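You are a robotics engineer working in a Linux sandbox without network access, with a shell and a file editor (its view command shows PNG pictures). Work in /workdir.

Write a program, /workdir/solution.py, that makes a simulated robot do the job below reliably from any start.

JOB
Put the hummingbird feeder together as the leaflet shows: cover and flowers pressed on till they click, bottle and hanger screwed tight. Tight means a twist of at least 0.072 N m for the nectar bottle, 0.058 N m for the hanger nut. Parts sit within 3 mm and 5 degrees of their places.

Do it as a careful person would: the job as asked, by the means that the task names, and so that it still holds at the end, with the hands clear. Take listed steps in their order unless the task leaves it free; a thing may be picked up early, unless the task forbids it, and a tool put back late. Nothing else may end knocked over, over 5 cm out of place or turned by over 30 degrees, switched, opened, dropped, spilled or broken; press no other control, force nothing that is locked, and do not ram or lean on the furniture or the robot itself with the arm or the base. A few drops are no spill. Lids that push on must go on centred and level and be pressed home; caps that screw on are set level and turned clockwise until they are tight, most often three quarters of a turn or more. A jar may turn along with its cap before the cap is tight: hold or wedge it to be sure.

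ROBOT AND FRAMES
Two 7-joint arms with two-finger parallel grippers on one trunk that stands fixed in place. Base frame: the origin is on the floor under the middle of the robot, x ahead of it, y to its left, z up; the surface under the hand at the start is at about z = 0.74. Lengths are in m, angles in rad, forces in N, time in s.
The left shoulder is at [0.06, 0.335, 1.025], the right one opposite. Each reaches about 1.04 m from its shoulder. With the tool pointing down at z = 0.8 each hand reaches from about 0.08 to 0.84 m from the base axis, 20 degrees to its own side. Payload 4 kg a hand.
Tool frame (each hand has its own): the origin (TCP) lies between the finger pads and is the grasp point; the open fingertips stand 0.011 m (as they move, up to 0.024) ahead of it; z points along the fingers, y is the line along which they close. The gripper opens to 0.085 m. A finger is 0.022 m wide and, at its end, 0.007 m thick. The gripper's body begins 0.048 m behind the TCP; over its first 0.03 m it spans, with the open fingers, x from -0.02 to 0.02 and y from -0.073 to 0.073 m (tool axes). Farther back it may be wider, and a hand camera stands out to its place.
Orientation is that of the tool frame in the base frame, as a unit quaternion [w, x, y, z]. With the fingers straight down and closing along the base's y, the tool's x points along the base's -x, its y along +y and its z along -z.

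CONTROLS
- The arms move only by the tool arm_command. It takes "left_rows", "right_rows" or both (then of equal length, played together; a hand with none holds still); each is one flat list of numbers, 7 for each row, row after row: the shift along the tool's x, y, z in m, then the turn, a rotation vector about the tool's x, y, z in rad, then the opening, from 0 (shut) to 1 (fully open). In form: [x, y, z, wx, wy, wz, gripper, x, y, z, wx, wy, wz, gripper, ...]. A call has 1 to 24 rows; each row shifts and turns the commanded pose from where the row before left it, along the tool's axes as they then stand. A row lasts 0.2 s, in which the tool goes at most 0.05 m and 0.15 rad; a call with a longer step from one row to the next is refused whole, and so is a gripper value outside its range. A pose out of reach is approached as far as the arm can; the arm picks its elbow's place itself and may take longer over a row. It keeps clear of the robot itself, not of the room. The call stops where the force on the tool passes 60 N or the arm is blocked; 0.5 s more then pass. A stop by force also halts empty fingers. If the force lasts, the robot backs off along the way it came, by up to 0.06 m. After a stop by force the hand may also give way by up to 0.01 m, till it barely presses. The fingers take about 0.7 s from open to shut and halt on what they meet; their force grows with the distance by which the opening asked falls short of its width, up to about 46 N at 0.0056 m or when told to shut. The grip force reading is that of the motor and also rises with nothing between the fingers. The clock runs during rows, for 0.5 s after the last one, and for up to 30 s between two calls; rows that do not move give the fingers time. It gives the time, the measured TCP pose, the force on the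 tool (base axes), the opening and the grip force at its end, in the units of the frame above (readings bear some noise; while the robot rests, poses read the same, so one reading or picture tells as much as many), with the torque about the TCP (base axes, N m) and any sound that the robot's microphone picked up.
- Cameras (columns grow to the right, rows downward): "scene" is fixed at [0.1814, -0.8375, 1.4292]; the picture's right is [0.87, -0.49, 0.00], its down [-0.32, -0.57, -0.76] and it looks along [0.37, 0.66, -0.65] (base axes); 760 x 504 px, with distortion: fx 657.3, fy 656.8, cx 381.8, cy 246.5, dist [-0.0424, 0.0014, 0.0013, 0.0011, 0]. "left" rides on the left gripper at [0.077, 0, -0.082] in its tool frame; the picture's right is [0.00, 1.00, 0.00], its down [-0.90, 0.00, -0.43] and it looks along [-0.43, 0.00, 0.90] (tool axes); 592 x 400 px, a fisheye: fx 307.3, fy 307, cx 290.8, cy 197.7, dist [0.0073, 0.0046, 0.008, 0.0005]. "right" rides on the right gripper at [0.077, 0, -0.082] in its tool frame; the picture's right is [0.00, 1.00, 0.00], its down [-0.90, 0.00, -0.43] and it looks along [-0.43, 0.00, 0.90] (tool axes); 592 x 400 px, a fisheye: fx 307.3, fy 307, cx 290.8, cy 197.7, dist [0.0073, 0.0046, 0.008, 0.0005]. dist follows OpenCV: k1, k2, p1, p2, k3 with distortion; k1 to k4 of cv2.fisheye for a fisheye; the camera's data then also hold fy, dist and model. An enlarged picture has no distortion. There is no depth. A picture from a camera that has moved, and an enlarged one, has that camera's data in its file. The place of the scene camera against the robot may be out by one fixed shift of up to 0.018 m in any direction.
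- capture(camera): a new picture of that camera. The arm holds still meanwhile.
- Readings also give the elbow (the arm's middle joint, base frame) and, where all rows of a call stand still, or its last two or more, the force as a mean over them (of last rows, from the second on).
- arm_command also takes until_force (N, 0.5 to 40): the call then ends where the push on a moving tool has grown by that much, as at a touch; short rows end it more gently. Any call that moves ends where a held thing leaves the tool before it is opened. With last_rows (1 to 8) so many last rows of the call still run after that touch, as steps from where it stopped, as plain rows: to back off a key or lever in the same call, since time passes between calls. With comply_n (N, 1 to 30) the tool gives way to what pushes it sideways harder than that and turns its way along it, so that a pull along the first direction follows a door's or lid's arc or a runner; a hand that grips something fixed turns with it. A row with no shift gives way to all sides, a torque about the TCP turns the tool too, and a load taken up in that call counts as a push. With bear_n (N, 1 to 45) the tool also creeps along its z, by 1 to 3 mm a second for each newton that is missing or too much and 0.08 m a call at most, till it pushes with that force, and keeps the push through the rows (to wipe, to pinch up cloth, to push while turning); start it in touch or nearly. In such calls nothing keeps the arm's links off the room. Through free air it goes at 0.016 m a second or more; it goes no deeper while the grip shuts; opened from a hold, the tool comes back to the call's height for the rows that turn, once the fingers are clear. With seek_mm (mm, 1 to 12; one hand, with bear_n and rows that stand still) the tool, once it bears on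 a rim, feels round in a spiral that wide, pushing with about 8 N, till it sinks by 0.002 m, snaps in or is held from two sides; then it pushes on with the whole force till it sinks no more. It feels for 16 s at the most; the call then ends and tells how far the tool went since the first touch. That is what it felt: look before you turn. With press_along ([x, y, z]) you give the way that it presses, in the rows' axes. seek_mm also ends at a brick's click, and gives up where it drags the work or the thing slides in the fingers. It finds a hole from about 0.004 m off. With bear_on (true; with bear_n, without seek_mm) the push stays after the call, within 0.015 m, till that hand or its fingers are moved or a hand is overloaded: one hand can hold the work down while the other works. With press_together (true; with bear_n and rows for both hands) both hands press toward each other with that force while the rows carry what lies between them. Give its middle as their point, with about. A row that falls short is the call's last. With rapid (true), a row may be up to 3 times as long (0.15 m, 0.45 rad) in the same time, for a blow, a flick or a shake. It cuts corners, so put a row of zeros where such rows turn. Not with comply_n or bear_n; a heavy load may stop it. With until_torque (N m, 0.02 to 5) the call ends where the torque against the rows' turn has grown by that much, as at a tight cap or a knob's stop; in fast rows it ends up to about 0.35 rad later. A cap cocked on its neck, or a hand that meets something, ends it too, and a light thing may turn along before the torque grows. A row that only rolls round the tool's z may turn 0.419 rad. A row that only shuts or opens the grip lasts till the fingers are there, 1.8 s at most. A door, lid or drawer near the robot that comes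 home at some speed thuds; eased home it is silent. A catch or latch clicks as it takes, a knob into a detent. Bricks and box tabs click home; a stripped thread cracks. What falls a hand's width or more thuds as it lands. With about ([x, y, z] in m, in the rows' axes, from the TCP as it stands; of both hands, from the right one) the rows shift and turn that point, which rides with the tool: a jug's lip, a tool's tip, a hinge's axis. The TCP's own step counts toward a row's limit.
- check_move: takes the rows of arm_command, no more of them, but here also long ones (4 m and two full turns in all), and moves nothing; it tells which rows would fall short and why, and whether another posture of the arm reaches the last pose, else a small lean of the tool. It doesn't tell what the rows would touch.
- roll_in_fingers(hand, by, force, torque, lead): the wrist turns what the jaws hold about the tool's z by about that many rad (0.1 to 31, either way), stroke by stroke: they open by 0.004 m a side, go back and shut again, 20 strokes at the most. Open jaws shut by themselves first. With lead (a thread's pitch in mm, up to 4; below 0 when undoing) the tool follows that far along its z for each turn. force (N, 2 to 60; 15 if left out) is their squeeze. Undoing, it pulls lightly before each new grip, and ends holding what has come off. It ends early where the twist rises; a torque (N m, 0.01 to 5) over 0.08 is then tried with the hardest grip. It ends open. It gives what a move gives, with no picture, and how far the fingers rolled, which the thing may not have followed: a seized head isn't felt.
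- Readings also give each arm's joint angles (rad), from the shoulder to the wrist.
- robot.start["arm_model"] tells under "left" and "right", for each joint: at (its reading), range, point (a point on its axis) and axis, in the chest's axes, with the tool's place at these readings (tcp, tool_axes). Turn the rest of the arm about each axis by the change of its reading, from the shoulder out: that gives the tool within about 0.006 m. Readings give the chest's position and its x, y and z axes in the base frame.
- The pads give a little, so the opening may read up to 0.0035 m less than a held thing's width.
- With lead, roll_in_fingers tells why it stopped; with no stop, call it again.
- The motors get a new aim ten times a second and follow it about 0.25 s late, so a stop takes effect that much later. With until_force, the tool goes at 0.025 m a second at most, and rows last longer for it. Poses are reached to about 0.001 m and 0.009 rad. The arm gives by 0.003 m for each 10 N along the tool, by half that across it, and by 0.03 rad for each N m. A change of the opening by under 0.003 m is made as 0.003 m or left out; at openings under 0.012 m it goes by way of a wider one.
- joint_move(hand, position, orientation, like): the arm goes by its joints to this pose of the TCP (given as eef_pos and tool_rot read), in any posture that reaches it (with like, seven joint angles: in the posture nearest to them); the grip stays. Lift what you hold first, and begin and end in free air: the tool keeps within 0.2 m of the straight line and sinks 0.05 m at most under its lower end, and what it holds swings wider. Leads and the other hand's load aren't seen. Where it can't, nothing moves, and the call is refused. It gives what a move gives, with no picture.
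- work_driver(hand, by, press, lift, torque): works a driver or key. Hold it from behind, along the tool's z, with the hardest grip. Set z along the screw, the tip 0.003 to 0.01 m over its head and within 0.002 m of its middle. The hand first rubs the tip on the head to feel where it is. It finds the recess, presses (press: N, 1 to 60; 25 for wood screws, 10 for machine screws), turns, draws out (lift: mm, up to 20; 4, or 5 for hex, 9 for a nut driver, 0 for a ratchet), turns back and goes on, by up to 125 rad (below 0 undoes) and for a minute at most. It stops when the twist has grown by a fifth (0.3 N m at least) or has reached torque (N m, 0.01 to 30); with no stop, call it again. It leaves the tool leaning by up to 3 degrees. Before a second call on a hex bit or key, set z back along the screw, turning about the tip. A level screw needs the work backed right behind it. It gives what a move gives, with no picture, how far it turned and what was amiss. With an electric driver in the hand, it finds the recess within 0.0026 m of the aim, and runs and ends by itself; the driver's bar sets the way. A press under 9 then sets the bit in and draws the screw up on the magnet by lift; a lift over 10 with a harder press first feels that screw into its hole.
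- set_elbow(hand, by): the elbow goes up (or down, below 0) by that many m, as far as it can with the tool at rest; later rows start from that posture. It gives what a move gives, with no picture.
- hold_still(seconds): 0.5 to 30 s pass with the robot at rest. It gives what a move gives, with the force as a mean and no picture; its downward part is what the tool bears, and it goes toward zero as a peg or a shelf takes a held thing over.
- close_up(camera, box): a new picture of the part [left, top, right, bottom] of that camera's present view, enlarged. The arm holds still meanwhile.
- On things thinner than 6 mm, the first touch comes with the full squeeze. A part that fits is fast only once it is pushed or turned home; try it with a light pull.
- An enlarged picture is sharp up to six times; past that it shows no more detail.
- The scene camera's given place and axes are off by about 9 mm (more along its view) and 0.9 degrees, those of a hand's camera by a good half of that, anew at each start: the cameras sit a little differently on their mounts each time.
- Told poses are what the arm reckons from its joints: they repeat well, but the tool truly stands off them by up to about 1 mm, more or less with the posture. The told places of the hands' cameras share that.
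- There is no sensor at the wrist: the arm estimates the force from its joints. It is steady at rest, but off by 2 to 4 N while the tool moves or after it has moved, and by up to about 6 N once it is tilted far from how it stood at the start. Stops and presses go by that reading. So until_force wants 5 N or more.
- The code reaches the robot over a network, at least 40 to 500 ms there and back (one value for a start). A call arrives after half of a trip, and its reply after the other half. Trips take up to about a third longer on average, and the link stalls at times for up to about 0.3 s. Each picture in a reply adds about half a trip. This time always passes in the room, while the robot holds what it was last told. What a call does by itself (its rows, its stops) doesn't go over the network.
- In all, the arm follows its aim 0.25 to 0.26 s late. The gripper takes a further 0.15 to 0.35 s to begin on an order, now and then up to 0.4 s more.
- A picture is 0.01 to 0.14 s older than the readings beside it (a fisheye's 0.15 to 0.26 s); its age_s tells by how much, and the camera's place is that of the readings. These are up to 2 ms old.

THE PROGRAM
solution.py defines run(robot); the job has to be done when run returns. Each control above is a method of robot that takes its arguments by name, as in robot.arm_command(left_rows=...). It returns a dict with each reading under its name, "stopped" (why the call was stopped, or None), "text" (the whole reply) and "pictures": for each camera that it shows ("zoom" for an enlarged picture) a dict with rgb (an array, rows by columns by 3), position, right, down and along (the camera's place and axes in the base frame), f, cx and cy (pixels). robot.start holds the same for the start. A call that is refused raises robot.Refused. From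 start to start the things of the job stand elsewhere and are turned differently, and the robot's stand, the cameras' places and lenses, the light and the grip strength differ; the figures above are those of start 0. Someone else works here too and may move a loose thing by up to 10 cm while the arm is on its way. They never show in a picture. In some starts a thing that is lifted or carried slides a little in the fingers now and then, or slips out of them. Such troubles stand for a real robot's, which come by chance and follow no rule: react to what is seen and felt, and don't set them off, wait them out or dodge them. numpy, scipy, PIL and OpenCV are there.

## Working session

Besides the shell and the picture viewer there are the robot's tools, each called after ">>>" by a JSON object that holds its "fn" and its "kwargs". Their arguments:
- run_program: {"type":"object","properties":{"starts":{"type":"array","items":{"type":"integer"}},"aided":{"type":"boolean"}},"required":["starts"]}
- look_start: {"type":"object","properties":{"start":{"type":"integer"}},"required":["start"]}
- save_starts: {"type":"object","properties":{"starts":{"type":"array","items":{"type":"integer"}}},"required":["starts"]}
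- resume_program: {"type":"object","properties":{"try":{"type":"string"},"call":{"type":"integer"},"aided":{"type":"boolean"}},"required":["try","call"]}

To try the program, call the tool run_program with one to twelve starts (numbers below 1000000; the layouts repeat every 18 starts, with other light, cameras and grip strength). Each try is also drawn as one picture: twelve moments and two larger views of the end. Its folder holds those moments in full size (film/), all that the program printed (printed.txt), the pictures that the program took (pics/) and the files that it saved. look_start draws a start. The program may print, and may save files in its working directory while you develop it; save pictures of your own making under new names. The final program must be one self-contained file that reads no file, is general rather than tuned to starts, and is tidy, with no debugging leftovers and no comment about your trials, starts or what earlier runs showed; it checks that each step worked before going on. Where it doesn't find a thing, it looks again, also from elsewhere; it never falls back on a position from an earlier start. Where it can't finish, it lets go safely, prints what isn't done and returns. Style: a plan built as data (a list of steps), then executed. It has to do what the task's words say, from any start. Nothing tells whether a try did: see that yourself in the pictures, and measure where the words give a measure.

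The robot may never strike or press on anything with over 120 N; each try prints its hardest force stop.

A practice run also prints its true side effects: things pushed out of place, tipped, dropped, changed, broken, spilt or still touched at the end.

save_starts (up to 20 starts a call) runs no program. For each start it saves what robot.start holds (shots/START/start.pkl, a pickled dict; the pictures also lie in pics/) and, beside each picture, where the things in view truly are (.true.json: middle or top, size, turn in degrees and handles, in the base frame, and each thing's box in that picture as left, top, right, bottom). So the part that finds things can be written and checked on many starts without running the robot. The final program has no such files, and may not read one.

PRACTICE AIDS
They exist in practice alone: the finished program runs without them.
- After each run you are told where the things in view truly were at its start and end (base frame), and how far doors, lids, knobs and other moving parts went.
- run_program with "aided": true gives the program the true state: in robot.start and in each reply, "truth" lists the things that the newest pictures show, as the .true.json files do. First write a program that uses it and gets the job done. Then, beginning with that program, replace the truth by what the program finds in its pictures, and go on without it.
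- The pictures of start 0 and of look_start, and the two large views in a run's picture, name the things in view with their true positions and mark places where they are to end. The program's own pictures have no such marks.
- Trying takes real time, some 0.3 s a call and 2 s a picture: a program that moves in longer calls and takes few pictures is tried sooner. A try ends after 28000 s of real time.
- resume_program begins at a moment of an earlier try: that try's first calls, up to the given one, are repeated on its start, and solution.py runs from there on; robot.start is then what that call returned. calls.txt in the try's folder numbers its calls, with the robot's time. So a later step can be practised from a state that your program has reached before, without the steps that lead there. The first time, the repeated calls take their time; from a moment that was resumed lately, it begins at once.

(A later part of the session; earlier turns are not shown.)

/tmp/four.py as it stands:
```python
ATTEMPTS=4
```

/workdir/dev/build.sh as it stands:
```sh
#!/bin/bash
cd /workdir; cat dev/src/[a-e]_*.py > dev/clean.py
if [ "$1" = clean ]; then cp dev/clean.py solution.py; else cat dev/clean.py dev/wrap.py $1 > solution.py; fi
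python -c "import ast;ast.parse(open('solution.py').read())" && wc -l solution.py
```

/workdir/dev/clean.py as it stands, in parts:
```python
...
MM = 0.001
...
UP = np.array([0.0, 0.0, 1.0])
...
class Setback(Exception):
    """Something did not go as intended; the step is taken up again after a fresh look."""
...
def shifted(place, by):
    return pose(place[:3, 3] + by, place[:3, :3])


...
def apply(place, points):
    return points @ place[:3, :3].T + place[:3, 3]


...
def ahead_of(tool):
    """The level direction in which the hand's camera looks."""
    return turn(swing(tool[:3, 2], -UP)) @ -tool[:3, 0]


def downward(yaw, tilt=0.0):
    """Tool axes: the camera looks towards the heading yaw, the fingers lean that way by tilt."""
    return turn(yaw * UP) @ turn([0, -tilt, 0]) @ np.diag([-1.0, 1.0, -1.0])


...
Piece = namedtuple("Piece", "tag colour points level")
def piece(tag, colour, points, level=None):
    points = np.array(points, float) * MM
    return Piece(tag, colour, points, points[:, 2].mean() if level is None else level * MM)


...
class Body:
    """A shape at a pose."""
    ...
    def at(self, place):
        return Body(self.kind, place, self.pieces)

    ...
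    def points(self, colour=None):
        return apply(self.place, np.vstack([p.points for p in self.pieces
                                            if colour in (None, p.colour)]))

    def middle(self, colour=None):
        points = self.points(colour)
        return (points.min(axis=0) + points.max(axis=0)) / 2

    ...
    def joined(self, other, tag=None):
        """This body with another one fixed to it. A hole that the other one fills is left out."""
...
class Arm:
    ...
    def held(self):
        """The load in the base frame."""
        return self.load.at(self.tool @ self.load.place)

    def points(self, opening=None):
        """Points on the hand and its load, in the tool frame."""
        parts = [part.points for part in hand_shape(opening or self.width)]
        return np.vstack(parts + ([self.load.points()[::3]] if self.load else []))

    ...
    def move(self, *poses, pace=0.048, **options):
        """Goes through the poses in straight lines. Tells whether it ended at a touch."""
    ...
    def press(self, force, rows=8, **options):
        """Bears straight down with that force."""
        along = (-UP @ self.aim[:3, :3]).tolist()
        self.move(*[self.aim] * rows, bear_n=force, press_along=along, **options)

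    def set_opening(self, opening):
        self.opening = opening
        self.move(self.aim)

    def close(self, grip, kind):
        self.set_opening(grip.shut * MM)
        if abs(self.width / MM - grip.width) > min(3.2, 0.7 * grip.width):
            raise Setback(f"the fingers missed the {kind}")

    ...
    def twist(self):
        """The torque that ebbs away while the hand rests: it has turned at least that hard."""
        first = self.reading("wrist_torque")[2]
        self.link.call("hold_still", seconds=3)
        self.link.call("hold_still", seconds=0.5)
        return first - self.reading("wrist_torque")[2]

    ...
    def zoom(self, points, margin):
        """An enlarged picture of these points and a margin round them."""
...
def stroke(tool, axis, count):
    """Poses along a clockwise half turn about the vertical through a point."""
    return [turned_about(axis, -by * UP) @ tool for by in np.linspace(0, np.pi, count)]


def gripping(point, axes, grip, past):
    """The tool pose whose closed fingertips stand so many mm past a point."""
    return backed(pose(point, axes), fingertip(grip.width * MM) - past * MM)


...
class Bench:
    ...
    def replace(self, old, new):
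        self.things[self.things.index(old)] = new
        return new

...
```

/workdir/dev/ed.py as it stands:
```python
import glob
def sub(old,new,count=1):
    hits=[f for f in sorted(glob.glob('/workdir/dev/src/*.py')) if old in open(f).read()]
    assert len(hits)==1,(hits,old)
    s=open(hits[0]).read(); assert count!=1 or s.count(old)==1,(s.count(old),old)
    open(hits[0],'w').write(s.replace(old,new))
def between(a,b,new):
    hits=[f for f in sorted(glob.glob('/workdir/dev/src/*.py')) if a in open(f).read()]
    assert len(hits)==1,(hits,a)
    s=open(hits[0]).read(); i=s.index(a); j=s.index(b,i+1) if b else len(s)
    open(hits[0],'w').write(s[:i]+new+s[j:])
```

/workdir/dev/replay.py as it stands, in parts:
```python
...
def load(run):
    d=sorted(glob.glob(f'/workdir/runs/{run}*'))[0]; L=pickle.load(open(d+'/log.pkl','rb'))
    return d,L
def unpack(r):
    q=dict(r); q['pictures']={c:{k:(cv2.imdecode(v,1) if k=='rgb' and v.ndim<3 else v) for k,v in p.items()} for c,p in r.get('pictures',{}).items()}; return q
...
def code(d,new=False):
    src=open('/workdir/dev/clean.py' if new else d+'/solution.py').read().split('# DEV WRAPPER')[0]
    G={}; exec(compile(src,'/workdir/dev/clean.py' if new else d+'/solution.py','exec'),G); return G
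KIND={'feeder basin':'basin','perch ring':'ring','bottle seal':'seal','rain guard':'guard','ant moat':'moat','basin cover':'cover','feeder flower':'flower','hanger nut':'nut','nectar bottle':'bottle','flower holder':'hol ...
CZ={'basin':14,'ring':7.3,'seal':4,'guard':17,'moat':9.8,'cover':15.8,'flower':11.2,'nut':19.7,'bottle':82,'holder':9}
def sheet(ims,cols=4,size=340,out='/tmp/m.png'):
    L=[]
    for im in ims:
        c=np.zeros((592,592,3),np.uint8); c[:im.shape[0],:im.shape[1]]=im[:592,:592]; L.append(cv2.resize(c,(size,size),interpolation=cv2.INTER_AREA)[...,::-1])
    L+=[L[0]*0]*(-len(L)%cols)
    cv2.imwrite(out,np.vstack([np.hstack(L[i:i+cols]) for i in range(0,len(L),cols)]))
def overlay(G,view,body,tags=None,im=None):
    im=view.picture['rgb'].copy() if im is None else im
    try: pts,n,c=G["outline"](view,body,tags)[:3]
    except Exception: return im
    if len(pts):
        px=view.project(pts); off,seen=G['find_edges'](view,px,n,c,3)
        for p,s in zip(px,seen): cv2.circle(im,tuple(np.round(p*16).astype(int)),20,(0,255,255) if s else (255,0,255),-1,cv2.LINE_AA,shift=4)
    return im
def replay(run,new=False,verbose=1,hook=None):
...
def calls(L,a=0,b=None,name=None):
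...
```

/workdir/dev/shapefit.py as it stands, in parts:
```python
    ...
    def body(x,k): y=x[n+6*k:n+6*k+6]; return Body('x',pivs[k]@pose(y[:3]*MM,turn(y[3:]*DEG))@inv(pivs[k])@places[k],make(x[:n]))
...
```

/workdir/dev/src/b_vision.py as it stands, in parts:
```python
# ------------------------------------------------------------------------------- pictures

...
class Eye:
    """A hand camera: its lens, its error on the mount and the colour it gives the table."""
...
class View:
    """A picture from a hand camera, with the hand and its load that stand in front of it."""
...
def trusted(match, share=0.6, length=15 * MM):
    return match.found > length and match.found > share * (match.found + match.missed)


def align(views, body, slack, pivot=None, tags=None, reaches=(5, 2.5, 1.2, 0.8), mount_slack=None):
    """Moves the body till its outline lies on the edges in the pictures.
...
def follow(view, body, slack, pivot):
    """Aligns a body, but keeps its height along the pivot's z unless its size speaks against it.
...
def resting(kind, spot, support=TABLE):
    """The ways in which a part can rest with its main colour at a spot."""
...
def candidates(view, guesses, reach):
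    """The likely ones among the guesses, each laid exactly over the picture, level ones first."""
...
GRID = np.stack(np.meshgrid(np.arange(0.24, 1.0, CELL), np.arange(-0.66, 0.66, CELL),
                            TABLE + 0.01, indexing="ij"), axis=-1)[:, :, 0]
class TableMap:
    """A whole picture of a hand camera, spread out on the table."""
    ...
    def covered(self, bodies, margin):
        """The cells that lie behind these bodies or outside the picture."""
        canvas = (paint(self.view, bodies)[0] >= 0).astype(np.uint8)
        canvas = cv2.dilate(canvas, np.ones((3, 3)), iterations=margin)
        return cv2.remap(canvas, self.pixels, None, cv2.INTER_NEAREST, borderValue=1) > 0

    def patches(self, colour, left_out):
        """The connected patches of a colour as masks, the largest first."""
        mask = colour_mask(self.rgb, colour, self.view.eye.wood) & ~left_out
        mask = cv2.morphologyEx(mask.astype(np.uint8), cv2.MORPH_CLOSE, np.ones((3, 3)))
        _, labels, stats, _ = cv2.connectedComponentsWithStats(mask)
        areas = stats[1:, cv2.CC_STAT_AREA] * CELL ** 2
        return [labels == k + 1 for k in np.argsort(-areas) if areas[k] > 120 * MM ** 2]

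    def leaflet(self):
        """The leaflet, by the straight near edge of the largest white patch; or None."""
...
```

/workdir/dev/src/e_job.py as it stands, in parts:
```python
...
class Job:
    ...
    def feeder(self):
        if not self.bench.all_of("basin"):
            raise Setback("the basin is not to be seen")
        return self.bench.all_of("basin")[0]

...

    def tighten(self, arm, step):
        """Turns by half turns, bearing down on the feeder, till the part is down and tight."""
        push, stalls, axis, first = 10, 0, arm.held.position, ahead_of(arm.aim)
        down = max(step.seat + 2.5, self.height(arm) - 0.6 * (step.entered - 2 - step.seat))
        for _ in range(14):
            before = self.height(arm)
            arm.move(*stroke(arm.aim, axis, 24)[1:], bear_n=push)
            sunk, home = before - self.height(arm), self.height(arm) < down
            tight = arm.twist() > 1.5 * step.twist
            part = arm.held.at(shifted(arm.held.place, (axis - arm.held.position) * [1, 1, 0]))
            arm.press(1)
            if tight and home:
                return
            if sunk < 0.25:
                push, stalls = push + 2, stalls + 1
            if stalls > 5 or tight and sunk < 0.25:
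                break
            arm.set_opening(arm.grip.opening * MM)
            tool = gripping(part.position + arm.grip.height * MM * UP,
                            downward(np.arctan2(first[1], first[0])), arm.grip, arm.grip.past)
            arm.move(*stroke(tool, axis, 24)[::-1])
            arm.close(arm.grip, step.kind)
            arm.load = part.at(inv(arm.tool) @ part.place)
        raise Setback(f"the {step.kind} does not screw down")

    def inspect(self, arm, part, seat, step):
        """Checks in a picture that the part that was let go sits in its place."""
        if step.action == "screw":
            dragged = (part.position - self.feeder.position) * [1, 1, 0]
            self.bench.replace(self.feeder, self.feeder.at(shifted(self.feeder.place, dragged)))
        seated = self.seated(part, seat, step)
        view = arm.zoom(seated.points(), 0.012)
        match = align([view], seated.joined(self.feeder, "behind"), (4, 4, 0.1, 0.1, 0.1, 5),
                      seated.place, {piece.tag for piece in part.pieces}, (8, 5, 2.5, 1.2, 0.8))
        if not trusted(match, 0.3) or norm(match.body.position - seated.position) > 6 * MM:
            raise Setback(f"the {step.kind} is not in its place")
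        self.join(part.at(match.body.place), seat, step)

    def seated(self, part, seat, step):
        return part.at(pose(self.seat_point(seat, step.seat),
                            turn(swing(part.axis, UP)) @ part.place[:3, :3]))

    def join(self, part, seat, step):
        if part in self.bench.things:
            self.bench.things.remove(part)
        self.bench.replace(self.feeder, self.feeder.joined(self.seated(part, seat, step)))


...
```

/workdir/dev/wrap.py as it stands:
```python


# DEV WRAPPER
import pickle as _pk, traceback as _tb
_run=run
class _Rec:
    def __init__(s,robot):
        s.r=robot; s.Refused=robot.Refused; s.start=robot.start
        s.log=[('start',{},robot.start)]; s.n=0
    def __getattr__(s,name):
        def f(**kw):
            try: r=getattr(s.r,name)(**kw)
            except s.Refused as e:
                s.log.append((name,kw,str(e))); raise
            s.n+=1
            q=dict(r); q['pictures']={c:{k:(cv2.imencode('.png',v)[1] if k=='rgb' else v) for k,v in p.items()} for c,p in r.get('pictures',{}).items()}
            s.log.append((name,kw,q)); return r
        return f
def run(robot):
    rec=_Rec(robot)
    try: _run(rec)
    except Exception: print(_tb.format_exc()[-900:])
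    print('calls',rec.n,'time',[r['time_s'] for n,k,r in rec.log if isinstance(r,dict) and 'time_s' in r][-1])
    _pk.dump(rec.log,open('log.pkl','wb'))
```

```bash
kill 7419 7420; sleep 2; cd /workdir/dev; cat > /tmp/c.py <<'EOF'
exec(open('/workdir/dev/replay.py').read().split("if __name__")[0])
G=code('',True); globals().update({k:v for k,v in G.items() if k[0]!='_' and k not in('load','code','calls','show')})
def items(kind,whos):
    for f in sorted(glob.glob('/tmp/h/*.pkl')):
        for d in pickle.load(open(f,'rb')):
            if d['kind']==kind and d['who'] in whos:
                p=dict(d['picture']); p['rgb']=cv2.imdecode(p['rgb'],1)
                eye=Eye(p); eye.mount=d['mount']; eye.wood=d['wood']; eye.calibrated=True
                yield d,View(p,eye,d['width']),Body(kind,d['place'],d['pieces'] and [Piece(*q) for q in d['pieces']])
def err(d,b):
    T=[t for t in d['truth'] or [] if KIND.get(t['name'])==b.kind]; c=apply(b.place,np.array([0,0,CZ[b.kind]/1000]))
    return np.round((c-min(T,key=lambda t:norm(t['centre']-c))['centre'])*1e3,1) if T else None
EOF
cat > /tmp/d.py <<'EOF'
exec(open('/tmp/c.py').read())
for d,v,b in items('seal',('examine','locate','measure')):
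    if d['who']=='measure': M=[follow(v,b,d['slack'],d['pivot'])]
    else: M=candidates(v,resting('seal',b.middle()+[.004,.003,0]),0.03)
    print(d['run'],d['n'],d['who'],*[f"{m.found*1e3:.0f}/{m.missed*1e3:.0f} {err(d,m.body)}" for m in M])
EOF
python /tmp/d.py
```

```text
034_start9 37 examine 223/3 [-0.5  2.3 -0. ]
034_start9 135 examine 220/6 [-0.4  2.7 -0. ]
034_start9 327 locate 184/0 [ 0.5 -1.  -0. ]
034_start9 335 measure 127/0 [ 0.3 -1.3 -0.5]
035_start11 36 examine 203/1 [ 1.1  0.1 -0. ]
035_start11 342 locate 186/0 [ 0.1 -0.4 -0.1]
035_start11 350 measure 130/2 [-0.5 -1.  -0.4]
035_start12 11 examine 16/174 [485.3 -38.7   0. ]
035_start12 59 examine 210/-0 [-0.   1.2 -0. ]
035_start12 292 locate 183/-0 [ 0.7  0.7 -0. ]
035_start12 300 measure 125/2 [0.4 0.3 0.4]
035_start13 47 examine 190/1 [ 0.6  0.3 -0. ]
035_start13 214 examine 193/-0 [ 0.9  0.4 -0. ]
035_start13 326 locate 185/-0 [ 0.1  0.1 -0. ]
035_start13 334 measure 127/2 [ 0.4  0.5 -0.3]
035_start13 374 examine 274/20 [ 0.3  0.7 -0. ]
035_start13 386 locate 186/0 [ 0.5  0.4 -0. ]
035_start13 394 measure 130/1 [-0.5  0.3  0.4]
035_start7 92 examine 212/-0 [-0.2 -3.7 -0. ]
035_start7 275 examine 215/-0 [ 0.1 -4.  -0. ]
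035_start7 440 locate 182/1 [-0.3 -0.6 -0. ]
035_start7 448 measure 125/-0 [ 0.1 -0.5 -0.3]
035_start7 528 examine 207/4 [ 0.5 -4.4 -0. ]
035_start7 537 locate 184/1 [-0.3 -0.5 -0. ]
035_start7 545 measure 123/0 [ 0.3 -0.5 -0.1]
035_start7 584 examine 231/7 [-0.  -4.1  0. ]
035_start7 626 examine 193/-0 [ 2.1 -4.4  0. ]
035_start7 659 examine
035_start7 660 examine
035_start7 661 examine 222/-0 [-0.7 -2.2 -0. ]
035_start7 666 locate 184/1 [-0.6 -0.1 -0. ]
035_start7 779 examine
035_start7 780 examine 222/2 [-0.4 -2.2 -0. ]
035_start7 785 locate 183/0 [-0.4  0.2 -0. ]
```

```bash
cd /workdir/dev; cat > /tmp/d.py <<'EOF'
exec(open('/tmp/c.py').read())
for run in ('027_start0','035_start7','035_start12','035_start13','029_start5','029_start10'):
    d,L=load(run); eyes={}; out=[]
    for i in [i for i,(n,k,r) in enumerate(L[:140]) if n=='capture'][:4]:
        n,k,r=L[i]; p=unpack(r)['pictures'][k['camera']]; eye=eyes.setdefault(k['camera'],Eye(p)); ch=TableMap(View(p,eye,0.085)); lf=ch.leaflet()
        P=ch.patches('white',ch.hidden|ch.covered([lf] if lf else [],4)); T=[t for t in r['truth'] if t['name']=='bottle seal']
        out.append(f"{len(P)}:"+(str([int(q.sum()*4) for q in P if norm(GRID[q].mean(0)[:2]-T[0]['centre'][:2])<.03]) if T else '-'))
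    print(run,*out); del L
ims=[]
for d,v,b in items('nut',('inspect',)):
    m=align([v],b,d['slack'],d['pivot'],d['tags'],(8,5,2.5,1.2,.8)); print(d['run'],d['n'],f"{m.found*1e3:.0f}/{m.missed*1e3:.0f}",np.round((m.body.position-b.position)*1e3,1),err(d,b),err(d,m.body))
    ims.append(overlay(G,v,m.body,d['tags']))
sheet(ims,5,300)
EOF
python /tmp/d.py
```

```text
027_start0 1:[] 0:[] 5:[668] 4:[664]
035_start7 4:[] 3:[] 7:[824] 5:[844]
035_start12 2:[] 2:[] 9:[944] 4:[876]
035_start13 2:[] 0:[] 7:[588] 2:[]
029_start5 4:[188] 1:[424] 6:[840] 7:[1000]
029_start10 0:[] 1:[] 2:[380] 1:[]
034_start9 664 110/59 [-0.3  1.2  0. ] [-0.5 -1.   0.2] [-0.8  0.2  0.2]
035_start11 549 111/61 [ 4.7  2.5 -0. ] [-4.5 -3.1  0.2] [ 0.1 -0.6  0.2]
035_start12 505 101/59 [-1.3  7.   0. ] [ 1.  -5.5  0.2] [-0.3  1.5  0.2]
035_start12 624 116/59 [0.4 2.4 0. ] [-0.4 -1.   0.2] [0.  1.5 0.2]
035_start13 595 110/59 [1.2 1.1 0. ] [-1.2  0.2  0.2] [-0.   1.3  0.2]
```

View /tmp/m.png

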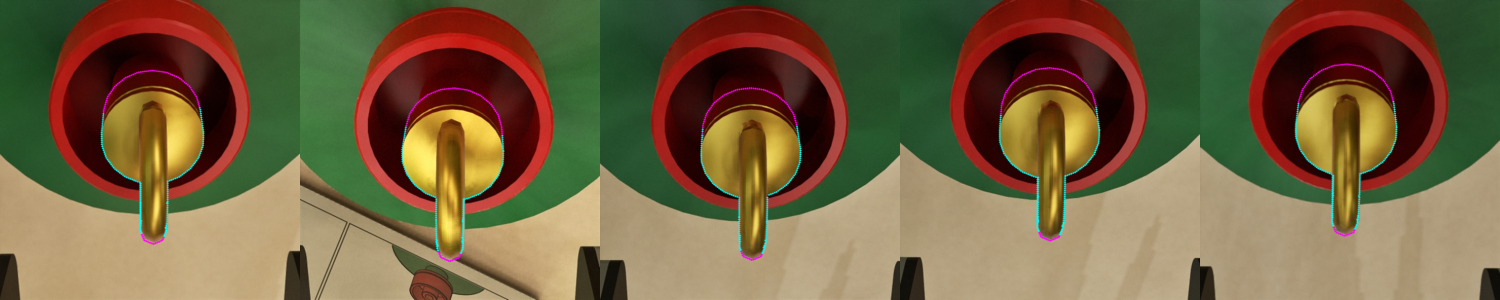

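```bash
cd /workdir/dev; cat > strokes.py <<'EOF'
exec(open('/workdir/dev/replay.py').read().split("if __name__")[0])
for run in sys.argv[1:]:
    d,L=load(run); out=[]
    for i,(n,k,r) in enumerate(L):
        if n=='hold_still' and k['seconds']==3:
            q=L[i-1]; h='left' if 'left_rows' in q[1] else 'right'; p=np.array(q[2][h+'_eef_pos'])*1e3; b=L[i-2][2].get(h+'_eef_pos') or p/1e3
            if not out or abs(p[2]-z)>20: out.append(f"\n {run} {h[0]} {p[0]:.0f},{p[1]:.0f}:"); p0=p
            z=p[2]; out.append(f"{q[1]['bear_n']}N z{p[2]-p0[2]:.1f} t{q[2][h+'_wrist_torque'][2]-L[i+1][2][h+'_wrist_torque'][2]:.2f} d{np.hypot(*(p-p0)[:2]):.0f}|")
    print(*out,end=''); del L
EOF
python strokes.py 035_start8 035_start11 035_start12 035_start13 034_start3 034_start4 034_start9
```

```text
 035_start8 r 638,-81: 10N z0.0 t0.01 d0| 10N z-2.0 t0.00 d2| 10N z-3.7 t0.00 d2| 10N z-6.0 t0.00 d2| 10N z-6.3 t0.07 d5| 12N z-6.1 t0.11 d6| 
 035_start8 r 644,-85: 10N z0.0 t0.01 d0| 10N z-0.7 t-0.01 d1| 10N z-1.9 t0.00 d1| 10N z-2.1 t-0.01 d1| 10N z-4.3 t0.00 d1| 10N z-3.9 t0.00 d2| 10N z-4.4 t0.13 d2|
 035_start11 r 522,98: 10N z0.0 t0.02 d0| 10N z-15.7 t0.03 d2| 10N z-18.2 t0.02 d1| 10N z-19.0 t0.01 d3| 10N z-19.3 t0.12 d4| 
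 035_start11 l 525,96: 10N z0.0 t0.05 d0| 10N z0.0 t0.02 d3| 10N z0.1 t0.02 d2| 10N z-0.9 t0.00 d6| 10N z-2.8 t0.01 d7| 10N z-2.7 t0.00 d9| 12N z-4.0 t0.14 d12|
 035_start12 r 545,-139: 10N z0.0 t-0.02 d0| 10N z-2.1 t-0.02 d3| 10N z-4.3 t0.00 d3| 10N z-6.3 t0.00 d5| 10N z-5.9 t0.14 d6| 
 035_start12 r 550,-130: 10N z0.0 t0.00 d0| 10N z-1.0 t-0.02 d3| 10N z-2.5 t0.02 d3| 10N z-2.2 t0.00 d8| 10N z-3.9 t0.01 d9| 10N z-3.3 t0.01 d14| 12N z-4.2 t0.16 d15| 10N z-3.5 t0.19 d17|
 035_start13 r 586,-15: 10N z0.0 t-0.01 d0| 10N z-3.1 t-0.03 d3| 10N z-4.3 t0.01 d5| 10N z-6.1 t0.01 d8| 10N z-6.5 t0.11 d10| 
 035_start13 r 594,-8: 10N z0.0 t-0.01 d0| 10N z0.0 t0.02 d1| 10N z-1.4 t0.00 d1| 10N z-2.5 t0.00 d2| 10N z-2.6 t0.01 d1| 10N z-3.8 t0.00 d2| 10N z-3.4 t0.09 d3|
 034_start3 r 557,83: 10N z0.0 t0.00 d0| 10N z-2.5 t0.08 d4| 10N z-4.1 t0.02 d1| 10N z-5.9 t0.00 d2| 10N z-5.7 t0.16 d3| 
 034_start3 r 555,86: 10N z0.0 t0.08 d0| 10N z-1.5 t-0.09 d2| 10N z-4.5 t0.01 d3| 10N z-2.7 t0.04 d3| 10N z-2.8 t-0.07 d2| 10N z-4.9 t0.01 d2| 10N z-5.1 t0.13 d2|
 034_start4 l 550,-91: 10N z0.0 t-0.01 d0| 10N z-1.8 t0.02 d3| 10N z-4.3 t0.01 d1| 10N z-6.2 t0.00 d2| 10N z-5.0 t0.14 d2| 
 034_start4 r 557,-92: 10N z0.0 t0.02 d0| 10N z-0.6 t0.00 d1| 10N z-1.2 t0.00 d1| 10N z-3.2 t0.00 d1| 10N z-3.0 t0.01 d0| 10N z-3.4 t0.01 d1| 10N z-3.4 t0.13 d1|
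 034_start9 r 602,-119: 10N z0.0 t0.02 d0| 10N z-1.8 t-0.01 d1| 10N z-4.1 t-0.04 d2| 10N z-4.7 t0.00 d1| 10N z-6.2 t0.13 d2| 
 034_start9 r 605,-118: 10N z0.0 t0.00 d0| 10N z-1.4 t-0.01 d0| 10N z-1.6 t-0.01 d1| 10N z-1.7 t0.01 d2| 10N z-3.6 t0.00 d1| 10N z-5.7 t0.01 d3| 10N z-4.6 t0.14 d1|
```

```bash
cd /workdir/dev; cat > /tmp/b.py <<'EOF'
exec(open('/workdir/dev/replay.py').read().split("if __name__")[0])
d,L=load('035_start11'); i=[i for i,(n,k,r) in enumerate(L) if n=='hold_still' and k['seconds']==3][0]
calls(L,i-22,i+8,'bottle')
from scipy.spatial.transform import Rotation as R
for j in (i-2,i-1,i+6): print(np.round(R.from_quat(np.roll(L[j][2]['right_tool_rot'],-1)).as_matrix()[:,2],2))
EOF
python /tmp/b.py | cut -c1-150
```

```text
374  l 24  396.7 167.3 826.1 F 2 0 2 w 55.6  
375  l 10  381.4 7.6 871.8 F 2 4 3 w 55.6  
377  r 13  382.1 -0.5 1000.6 F -1 0 1 w 39.9  
379 close_up r  ([0.381, 0.004, 0.886], 1)
381  r 3  382.7 1.5 1001.2 F 0 1 1 w 39.9  
382  r 2 until_f=10 381.3 1.9 942.2 F 0 1 0 w 39.9  
383  r 1  381.3 1.8 942.2 F 0 0 1 w 24.4  
384  l 1  380.7 7.8 871.7 F 2 3 4 w 74.3  
385  l 3  380.6 107.3 871.6 F 3 1 4 w 74.3  
386  l 20  378.9 459.1 1061.2 F -1 1 0 w 74.3  
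388  r 8  543.3 55.8 956.2 F 0 -1 0 w 7.6  
390 close_up r  ([0.543, 0.056, 0.888], 0)
391  r 5  521.6 94.9 948.6 F 1 -1 -1 w 7.6  
392  r 1  521.6 94.9 948.7 F 0 -1 -1 w 7.6  
393  r 1  521.7 94.9 948.8 F 0 -1 -1 w 7.6  
394  r 5 until_f=6 522.2 95.9 938.5 F -1 2 1 w 7.6 touch 
395  r 23 bear_n=10 521.6 98.0 936.5 F -2 0 9 w 7.6  
396 hold r 0 seconds=3 521.8 98.1 936.5 F -2 0 9 w 7.6  
397 hold r 0 seconds=0.5 521.9 98.1 936.5 F -2 0 9 w 7.6  
398  r 8 bear_n=1 521.9 98.2 936.5 F 0 1 0 w 7.6  
399  r 1  522.6 97.7 936.4 F 0 1 0 w 40.3  
400  r 24  522.5 98.0 922.1 F 0 2 1 w 40.3  
401  r 1  522.9 97.7 922.8 F 1 0 0 w 24.8  
402  r 23 bear_n=10 523.1 97.3 920.8 F -2 0 8 w 24.8  
403 hold r 0 seconds=3 523.2 97.4 920.8 F -1 0 8 w 24.8  
[-0.    0.01 -1.  ]
[ 0.01 -0.01 -1.  ]
[ 0.  0. -1.]
```

```bash
cd /workdir/dev; cat > /tmp/e.py <<'EOF'
exec(open('/workdir/dev/ed.py').read())
between('    def tighten(','    def seated(','''    def tighten(self, arm, step):
        """Turns by half turns, bearing down on the feeder, till two in a row show the twist."""
        axis, first = arm.held.position, ahead_of(arm.aim)
        down = max(step.seat + 2.5, self.height(arm) - 0.6 * (step.entered - 2 - step.seat))
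        push, twists = 10, [0]
        for _ in range(16):
            before = self.height(arm)
            arm.move(*stroke(arm.aim, axis, 24)[1:], bear_n=push)
            twists.append(arm.twist())
            part, height = arm.held, self.height(arm)
            arm.press(1)
            if min(twists[-2:]) > 1.2 * step.twist:
                if height < down:
                    return
                break
            if before - height < 0.25 or twists[-1] > step.twist:
                push = min(push + 2, 16)
            arm.set_opening(arm.grip.opening * MM)
            part = part.at(shifted(part.place, (axis - part.position) * [1, 1, 0]))
            tool = gripping(part.position + arm.grip.height * MM * UP,
                            downward(np.arctan2(first[1], first[0])), arm.grip, arm.grip.past)
            arm.move(*stroke(tool, axis, 24)[::-1])
            arm.close(arm.grip, step.kind)
            arm.load = part.at(inv(arm.tool) @ part.place)
        raise Setback(f"the {step.kind} does not screw down")

    def inspect(self, arm, part, seat, step):
        """Checks in a picture that the part that was let go sits in its place, and joins it.

        Screwing drags the feeder along, so then it is the part that tells where the feeder is.
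        """
        screwed = step.action == "screw"
        if screwed:
            self.centre_feeder_on(part)
        seated = self.seated(part, seat, step)
        view = arm.zoom(seated.points(), 0.012)
        match = align([view], seated.joined(self.feeder, "behind"), (4, 4, 0.1, 0.1, 0.1, 5),
                      seated.place, {piece.tag for piece in part.pieces}, (8, 5, 2.5, 1.2, 0.8))
        offset = norm(match.body.position - seated.position)
        if not trusted(match, 0.3) or offset > (12 if screwed else 6) * MM:
            raise Setback(f"the {step.kind} is not in its place")
        if screwed:
            self.centre_feeder_on(match.body)
        self.join(part.at(match.body.place), seat, step)

    def centre_feeder_on(self, part):
        shift = (part.position - self.feeder.position) * [1, 1, 0]
        self.bench.replace(self.feeder, self.feeder.at(shifted(self.feeder.place, shift)))

''')
EOF
python /tmp/e.py; ./build.sh /tmp/four.py
```

```text
1829 solution.py
```

>>> {"fn": "run_program", "kwargs": {"starts": [7,14,15,16,17], "aided": true}}

```text
start 7: the program ran to its end; ended at 964 s after 721 calls; force stops 0; side effects: none; picture: runs/036_start7/film.png
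truly, at the start (base frame, m): feeder basin middle [0.567, -0.029, 0.754], turned -119.0 degrees; perch ring middle [0.592, 0.214, 0.747], turned -88.0 degrees; bottle seal middle [0.378, -0.004, 0.744], turned -56.0 degrees; rain guard middle [0.66, -0.415, 0.757], turned -99.0 degrees; ant moat middle [0.385, 0.222, 0.75], turned 14.0 degrees; basin cover middle [0.592, -0.22, 0.756], turned 14.0 degrees; feeder flower middle [0.367, 0.101, 0.751], turned 83.0 degrees; feeder flower middle [0.335, -0.189, 0.751], turned -121.0 degrees; feeder flower middle [0.423, -0.066, 0.751], turned 45.0 degrees; feeder flower middle [0.362, -0.061, 0.751], turned 16.0 degrees; feeder flower middle [0.439, -0.126, 0.751], turned 42.0 degrees; feeder flower middle [0.419, -0.408, 0.751], turned -129.0 degrees; nectar bottle middle [0.6, 0.427, 0.769], turned 121.0 degrees; hanger nut middle [0.444, 0.303, 0.748], turned -11.0 degrees; flower holder middle [0.435, -0.245, 0.749], turned -90.0 degrees; leaflet middle [0.812, -0.054, 0.873], turned -88.0 degrees
truly, at the end (base frame, m): feeder basin middle [0.581, -0.014, 0.754], turned -87.0 degrees; perch ring middle [0.581, -0.013, 0.753], turned -40.0 degrees; bottle seal middle [0.582, -0.015, 0.776], turned -30.0 degrees; rain guard middle [0.581, -0.014, 0.899], turned -90.0 degrees; ant moat middle [0.581, -0.014, 0.926], turned 35.0 degrees; basin cover middle [0.581, -0.014, 0.777], turned 47.0 degrees; feeder flower middle [0.568, 0.029, 0.772], turned 128.0 degrees; feeder flower middle [0.551, -0.047, 0.772], turned -136.0 degrees; feeder flower middle [0.594, -0.057, 0.772], turned 83.0 degrees; feeder flower middle [0.537, -0.004, 0.772], turned 41.0 degrees; feeder flower middle [0.625, -0.024, 0.772], turned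 83.0 degrees; feeder flower middle [0.612, 0.019, 0.772], turned -102.0 degrees; nectar bottle middle [0.581, -0.014, 0.862], turned 143.0 degrees; hanger nut middle [0.581, -0.014, 0.955], turned 105.0 degrees; flower holder middle [0.435, -0.245, 0.749], turned -90.0 degrees
guard: the part slipped out of the fingers
nut: the feeder is no longer where it was
The feeder is together.
calls 721 time 964.1

start 14: the program ran to its end; ended at 1173 s after 743 calls; force stops 0; side effects: none; picture: runs/036_start14/film.png
truly, at the start (base frame, m): feeder basin middle [0.569, -0.101, 0.754], turned 85.0 degrees; perch ring middle [0.643, 0.109, 0.747], turned -19.0 degrees; bottle seal middle [0.678, -0.06, 0.744], turned 176.0 degrees; rain guard middle [0.53, -0.541, 0.757], turned -96.0 degrees; ant moat middle [0.442, -0.024, 0.75], turned -80.0 degrees; basin cover middle [0.708, -0.313, 0.756], turned 113.0 degrees; feeder flower middle [0.475, -0.233, 0.751], turned -83.0 degrees; feeder flower middle [0.469, 0.104, 0.751], turned -166.0 degrees; feeder flower middle [0.571, -0.288, 0.751], turned -119.0 degrees; feeder flower middle [0.53, -0.223, 0.751], turned 55.0 degrees; feeder flower middle [0.387, -0.283, 0.751], turned -59.0 degrees; feeder flower middle [0.384, -0.414, 0.751], turned 143.0 degrees; nectar bottle middle [0.515, 0.333, 0.769], turned 134.0 degrees; hanger nut middle [0.39, 0.087, 0.748], turned -85.0 degrees; flower holder middle [0.485, -0.345, 0.749], turned -90.0 degrees
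truly, at the end (base frame, m): feeder basin middle [0.579, -0.112, 0.754], turned 166.0 degrees; perch ring middle [0.579, -0.112, 0.753], turned 24.0 degrees; bottle seal middle [0.58, -0.112, 0.776], turned -155.0 degrees; rain guard middle [0.579, -0.112, 0.899], turned -58.0 degrees; ant moat middle [0.579, -0.113, 0.926], turned -57.0 degrees; basin cover middle [0.579, -0.112, 0.777], turned 155.0 degrees; feeder flower middle [0.538, -0.093, 0.772], turned -27.0 degrees; feeder flower middle [0.542, -0.138, 0.772], turned -130.0 degrees; feeder flower middle [0.615, -0.087, 0.772], turned -40.0 degrees; feeder flower middle [0.619, -0.132, 0.772], turned 100.0 degrees; feeder flower middle [0.582, -0.157, 0.772], turned -13.0 degrees; feeder flower middle [0.575, -0.068, 0.772], turned 173.0 degrees; nectar bottle middle [0.579, -0.112, 0.862], turned -178.0 degrees; hanger nut middle [0.579, -0.112, 0.955], turned 105.0 degrees; flower holder middle [0.485, -0.345, 0.749], turned -90.0 degrees
bottle: the bottle is no longer where it was
bottle: no free way within reach
The feeder is together.
calls 743 time 1172.6

start 15: the program ran to its end; ended at 879 s after 443 calls; force stops 0; side effects: hum hanger is still touched; picture: runs/036_start15/film.png
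truly, at the start (base frame, m): feeder basin middle [0.533, 0.092, 0.754], turned 0.0 degrees; perch ring middle [0.653, 0.269, 0.747], turned -95.0 degrees; bottle seal middle [0.404, 0.206, 0.744], turned 24.0 degrees; rain guard middle [0.459, -0.362, 0.757], turned 18.0 degrees; ant moat middle [0.5, 0.234, 0.75], turned 86.0 degrees; basin cover middle [0.643, -0.102, 0.756], turned 41.0 degrees; feeder flower middle [0.387, 0.019, 0.751], turned -10.0 degrees; feeder flower middle [0.471, -0.019, 0.751], turned 110.0 degrees; feeder flower middle [0.398, -0.1, 0.751], turned 149.0 degrees; feeder flower middle [0.405, 0.142, 0.751], turned 127.0 degrees; feeder flower middle [0.598, -0.307, 0.751], turned 133.0 degrees; feeder flower middle [0.651, 0.026, 0.751], turned -98.0 degrees; nectar bottle middle [0.599, 0.558, 0.769], turned 76.0 degrees; hanger nut middle [0.733, 0.442, 0.748], turned 151.0 degrees; flower holder middle [0.485, -0.145, 0.749], turned -90.0 degrees
truly, at the end (base frame, m): feeder basin middle [0.535, 0.086, 0.754], turned -173.0 degrees; perch ring middle [0.536, 0.087, 0.753], turned 104.0 degrees; bottle seal middle [0.536, 0.087, 0.776], turned -155.0 degrees; rain guard middle [0.535, 0.086, 0.899], turned 46.0 degrees; ant moat middle [0.535, 0.086, 0.926], turned 85.0 degrees; basin cover middle [0.535, 0.086, 0.777], turned -127.0 degrees; feeder flower middle [0.508, 0.05, 0.772], turned 138.0 degrees; feeder flower middle [0.518, 0.128, 0.772], turned -65.0 degrees; feeder flower middle [0.49, 0.092, 0.772], turned -49.0 degrees; feeder flower middle [0.553, 0.045, 0.772], turned -50.0 degrees; feeder flower middle [0.58, 0.08, 0.772], turned -33.0 degrees; feeder flower middle [0.562, 0.122, 0.772], turned 80.0 degrees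; nectar bottle middle [0.535, 0.086, 0.862], turned -61.0 degrees; hanger nut middle [0.502, -0.099, 1.019], turned 60.0 degrees; flower holder middle [0.485, -0.145, 0.749], turned -90.0 degrees
nut: the left arm fell short
nut: the left arm fell short
nut: the left arm fell short
nut: the left arm fell short
while clearing the hands: the left arm fell short
Not done: nut
calls 443 time 878.8

start 16: the program ran to its end; ended at 948 s after 534 calls; force stops 0; side effects: none; picture: runs/036_start16/film.png
truly, at the start (base frame, m): feeder basin middle [0.515, -0.028, 0.754], turned -178.0 degrees; perch ring middle [0.601, 0.152, 0.747], turned -84.0 degrees; bottle seal middle [0.356, 0.125, 0.744], turned 59.0 degrees; rain guard middle [0.707, -0.515, 0.757], turned -98.0 degrees; ant moat middle [0.605, 0.345, 0.75], turned -16.0 degrees; basin cover middle [0.585, -0.339, 0.756], turned -96.0 degrees; feeder flower middle [0.474, -0.421, 0.751], turned -2.0 degrees; feeder flower middle [0.457, -0.503, 0.751], turned -164.0 degrees; feeder flower middle [0.355, -0.075, 0.751], turned -132.0 degrees; feeder flower middle [0.662, -0.145, 0.751], turned 41.0 degrees; feeder flower middle [0.344, -0.136, 0.751], turned 170.0 degrees; feeder flower middle [0.549, -0.19, 0.751], turned -168.0 degrees; nectar bottle middle [0.47, 0.327, 0.769], turned 160.0 degrees; hanger nut middle [0.626, -0.019, 0.748], turned 37.0 degrees; flower holder middle [0.435, -0.295, 0.749], turned -90.0 degrees; leaflet middle [0.849, -0.075, 0.873], turned -97.0 degrees
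truly, at the end (base frame, m): feeder basin middle [0.52, -0.033, 0.754], turned -170.0 degrees; perch ring middle [0.52, -0.034, 0.753], turned -71.0 degrees; bottle seal middle [0.52, -0.032, 0.776], turned 65.0 degrees; rain guard middle [0.52, -0.033, 0.899], turned -82.0 degrees; ant moat middle [0.521, -0.034, 0.926], turned -15.0 degrees; basin cover middle [0.52, -0.033, 0.777], turned -83.0 degrees; feeder flower middle [0.484, -0.06, 0.772], turned 61.0 degrees; feeder flower middle [0.556, -0.006, 0.772], turned -158.0 degrees; feeder flower middle [0.479, -0.016, 0.772], turned -128.0 degrees; feeder flower middle [0.526, -0.078, 0.772], turned 29.0 degrees; feeder flower middle [0.515, 0.011, 0.772], turned 176.0 degrees; feeder flower middle [0.562, -0.051, 0.772], turned -157.0 degrees; nectar bottle middle [0.52, -0.033, 0.862], turned 59.0 degrees; hanger nut middle [0.626, -0.019, 0.748], turned 37.0 degrees; flower holder middle [0.435, -0.295, 0.749], turned -90.0 degrees
bottle: the part slipped out of the fingers
nut: no hand can get at the nut
nut: no hand can get at the nut
nut: no hand can get at the nut
nut: no hand can get at the nut
Not done: nut
calls 534 time 948.3

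start 17: the program ran to its end; ended at 853 s after 492 calls; force stops 0; side effects: none; picture: runs/036_start17/film.png
truly, at the start (base frame, m): feeder basin middle [0.444, -0.076, 0.754], turned 170.0 degrees; perch ring middle [0.597, 0.134, 0.747], turned -82.0 degrees; bottle seal middle [0.579, -0.046, 0.744], turned 31.0 degrees; rain guard middle [0.465, -0.501, 0.757], turned -58.0 degrees; ant moat middle [0.416, 0.181, 0.75], turned 92.0 degrees; basin cover middle [0.65, -0.196, 0.756], turned -78.0 degrees; feeder flower middle [0.694, -0.364, 0.751], turned 104.0 degrees; feeder flower middle [0.421, 0.029, 0.751], turned -5.0 degrees; feeder flower middle [0.391, -0.371, 0.751], turned 156.0 degrees; feeder flower middle [0.598, -0.435, 0.751], turned -80.0 degrees; feeder flower middle [0.627, -0.384, 0.751], turned -122.0 degrees; feeder flower middle [0.383, -0.181, 0.751], turned -84.0 degrees; nectar bottle middle [0.53, 0.333, 0.769], turned -160.0 degrees; hanger nut middle [0.449, 0.118, 0.748], turned -174.0 degrees; flower holder middle [0.485, -0.295, 0.749], turned -90.0 degrees
truly, at the end (base frame, m): feeder basin middle [0.453, -0.079, 0.754], turned -156.0 degrees; perch ring middle [0.454, -0.078, 0.753], turned -38.0 degrees; bottle seal middle [0.454, -0.079, 0.776], turned 62.0 degrees; rain guard middle [0.453, -0.079, 0.899], turned -22.0 degrees; ant moat middle [0.452, -0.079, 0.926], turned 113.0 degrees; basin cover middle [0.453, -0.079, 0.777], turned -40.0 degrees; feeder flower middle [0.495, -0.063, 0.772], turned 112.0 degrees; feeder flower middle [0.419, -0.049, 0.772], turned 30.0 degrees; feeder flower middle [0.487, -0.108, 0.772], turned -175.0 degrees; feeder flower middle [0.411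, -0.094, 0.772], turned -44.0 degrees; feeder flower middle [0.461, -0.034, 0.772], turned -117.0 degrees; feeder flower middle [0.445, -0.123, 0.772], turned -60.0 degrees; nectar bottle middle [0.453, -0.079, 0.862], turned 173.0 degrees; hanger nut middle [0.453, -0.079, 0.955], turned 180.0 degrees; flower holder middle [0.485, -0.295, 0.749], turned -90.0 degrees
The feeder is together.
calls 492 time 853.3
```

```bash
cd /workdir/dev; cat > /tmp/b.py <<'EOF'
exec(open('/workdir/dev/replay.py').read().split("if __name__")[0])
d,L=load('036_start15'); calls(L,418,None)
for i in range(424,len(L)):
    n,k,r=L[i]
    if n=='arm_command' and 'left_rows' in k and i<440: print(i,r['left_joint angles'],r['left_elbow'],[l for l in r['text'].split('\n') if 'short' in l or 'note' in l][:1])
print([j['range'] for j in L[0][2]['arm_model']['left']['joints']] if 'joints' in L[0][2]['arm_model']['left'] else L[0][2]['arm_model']['left'].keys())
EOF
python /tmp/b.py | cut -c1-260; python strokes.py 036_start7 036_start14 036_start17
```

```text
418  l 2  721.5 421.5 829.0 F 0 4 0 w 35.5  
419  l 2 until_f=10 724.0 427.1 770.5 F 0 3 0 w 35.5  
420  l 1  723.7 426.9 770.9 F -1 3 1 w 20.8  
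422  l 24  584.1 6.6 1005.5 F 2 2 -4 w 20.8  
423  l 6  486.6 -90.7 995.8 F 5 2 -5 w 20.8  
425  r 11  501.1 -99.6 1102.8 F 1 -1 -1 w 38.1  
427 close_up r 
429  r 2  501.7 -99.6 1102.1 F 1 0 0 w 38.1  
430  r 2 until_f=10 502.0 -99.1 1043.5 F 1 0 0 w 38.1  
431  r 1  501.8 -98.9 1043.3 F 0 0 0 w 5.1  
432  l 1  487.2 -90.9 995.5 F 4 1 -3 w 34.9  
433  l 3  407.8 -45.4 954.7 F 6 0 -4 w 34.9  
434  l 24  402.7 50.9 972.9 F 4 -1 -3 w 34.9  
435  l 13  403.2 50.5 972.1 F 4 0 -4 w 34.9  
436  l 24  403.2 52.7 972.0 F 5 1 -4 w 34.9  
437  l 11  403.7 52.4 971.9 F 4 1 -5 w 34.9  
438  l 24  404.6 55.8 971.5 F 5 0 -3 w 34.9  
439  l 11  404.1 54.4 970.7 F 3 0 -4 w 34.9  
440  l 24  404.8 57.6 970.8 F 4 0 -4 w 34.9  
441  l 11  405.5 57.7 969.8 F 3 0 -3 w 34.9  
442  l 24  405.6 60.0 969.8 F 4 0 -3 w 34.9  
443  l 11  405.6 60.2 968.9 F 5 1 -4 w 34.9  
432 [1.143, 1.203, 0.19, 2.138, -0.656, -2.044, -0.286] [0.228, -0.0249, 1.1749] []
433 [1.443, 1.422, 0.312, 2.293, -1.096, -2.049, -0.709] [0.1191, -0.082, 1.0851] []
434 [1.452, 1.649, 0.463, 2.529, -1.312, -2.051, -1.251] [0.1161, -0.0862, 0.9888] ['left hand out of reach, approached as far as the arm can: row 4 (row 4: joint 4, 6 at its end (1 is at the shoulder); short by 0.021 m and 0.0 rad)']
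435 [1.452, 1.651, 0.464, 2.529, -1.312, -2.051, -1.244] [0.116, -0.086, 0.988] ['left hand out of reach, approached as far as the arm can: row 1 (row 1: joint 4, 6 at its end (1 is at the shoulder); short by 0.001 m and 0.105 rad)']
436 [1.447, 1.658, 0.466, 2.532, -1.316, -2.054, -1.258] [0.1178, -0.085, 0.9849] ['left hand out of reach, approached as far as the arm can: row 2 (row 2: joint 4, 6 at its end (1 is at the shoulder); short by 0.036 m and 0.0 rad)']
437 [1.447, 1.658, 0.466, 2.531, -1.314, -2.053, -1.257] [0.118, -0.085, 0.9861] ['left hand out of reach, approached as far as the arm can: row 1 (row 1: joint 4, 6 at its end (1 is at the shoulder); short by 0.001 m and 0.105 rad)']
438 [1.44, 1.667, 0.469, 2.536, -1.319, -2.058, -1.272] [0.12, -0.084, 0.9811] ['left hand out of reach, approached as far as the arm can: row 2 (row 2: joint 4, 6 at its end (1 is at the shoulder); short by 0.035 m and 0.0 rad)']
439 [1.443, 1.667, 0.468, 2.531, -1.319, -2.056, -1.267] [0.1191, -0.084, 0.982] ['left hand out of reach, approached as far as the arm can: row 1 (row 1: joint 4, 6 at its end (1 is at the shoulder); short by 0.001 m and 0.105 rad)']
dict_keys(['at', 'range', 'point', 'axis', 'slides', 'tcp', 'tool_axes'])

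 036_start7 r 564,-34: 10N z0.0 t0.01 d0| 10N z-2.7 t0.02 d1| 10N z-3.4 t0.02 d3| 10N z-5.8 t0.01 d1| 10N z-6.9 t0.12 d1| 12N z-6.2 t0.15 d1| 
 036_start7 r 582,-12: 10N z0.0 t-0.01 d0| 10N z-0.2 t0.00 d1| 10N z-0.7 t0.01 d1| 10N z-1.4 t0.01 d1| 10N z-2.4 t0.01 d1| 10N z-2.9 t0.02 d3| 10N z-3.2 t0.08 d1| 12N z-3.2 t0.13 d2|
 036_start14 r 578,-108: 10N z0.0 t0.00 d0| 10N z-2.6 t0.00 d1| 10N z-3.9 t-0.01 d2| 10N z-6.7 t0.02 d0| 10N z-6.1 t0.12 d2| 12N z-6.4 t0.16 d1| 
 036_start14 r 580,-112: 10N z0.0 t0.00 d0| 10N z-1.2 t-0.02 d2| 10N z-2.3 t0.01 d2| 10N z-3.4 t-0.01 d2| 10N z-4.1 t0.02 d2| 10N z-4.1 t0.00 d2| 10N z-4.4 t0.12 d2| 12N z-5.5 t0.16 d0|
 036_start17 r 451,-79: 10N z0.0 t0.00 d0| 10N z-1.2 t0.00 d1| 10N z-4.1 t0.00 d1| 10N z-5.5 t0.00 d0| 10N z-5.7 t0.19 d1| 12N z-5.3 t0.19 d1| 
 036_start17 l 453,-79: 10N z0.0 t0.02 d0| 10N z-1.2 t0.00 d2| 10N z-2.1 t0.00 d2| 10N z-2.5 t0.02 d1| 10N z-3.2 t0.00 d1| 10N z-3.7 t0.01 d1| 10N z-4.2 t0.10 d2| 12N z-3.2 t0.08 d1|
```

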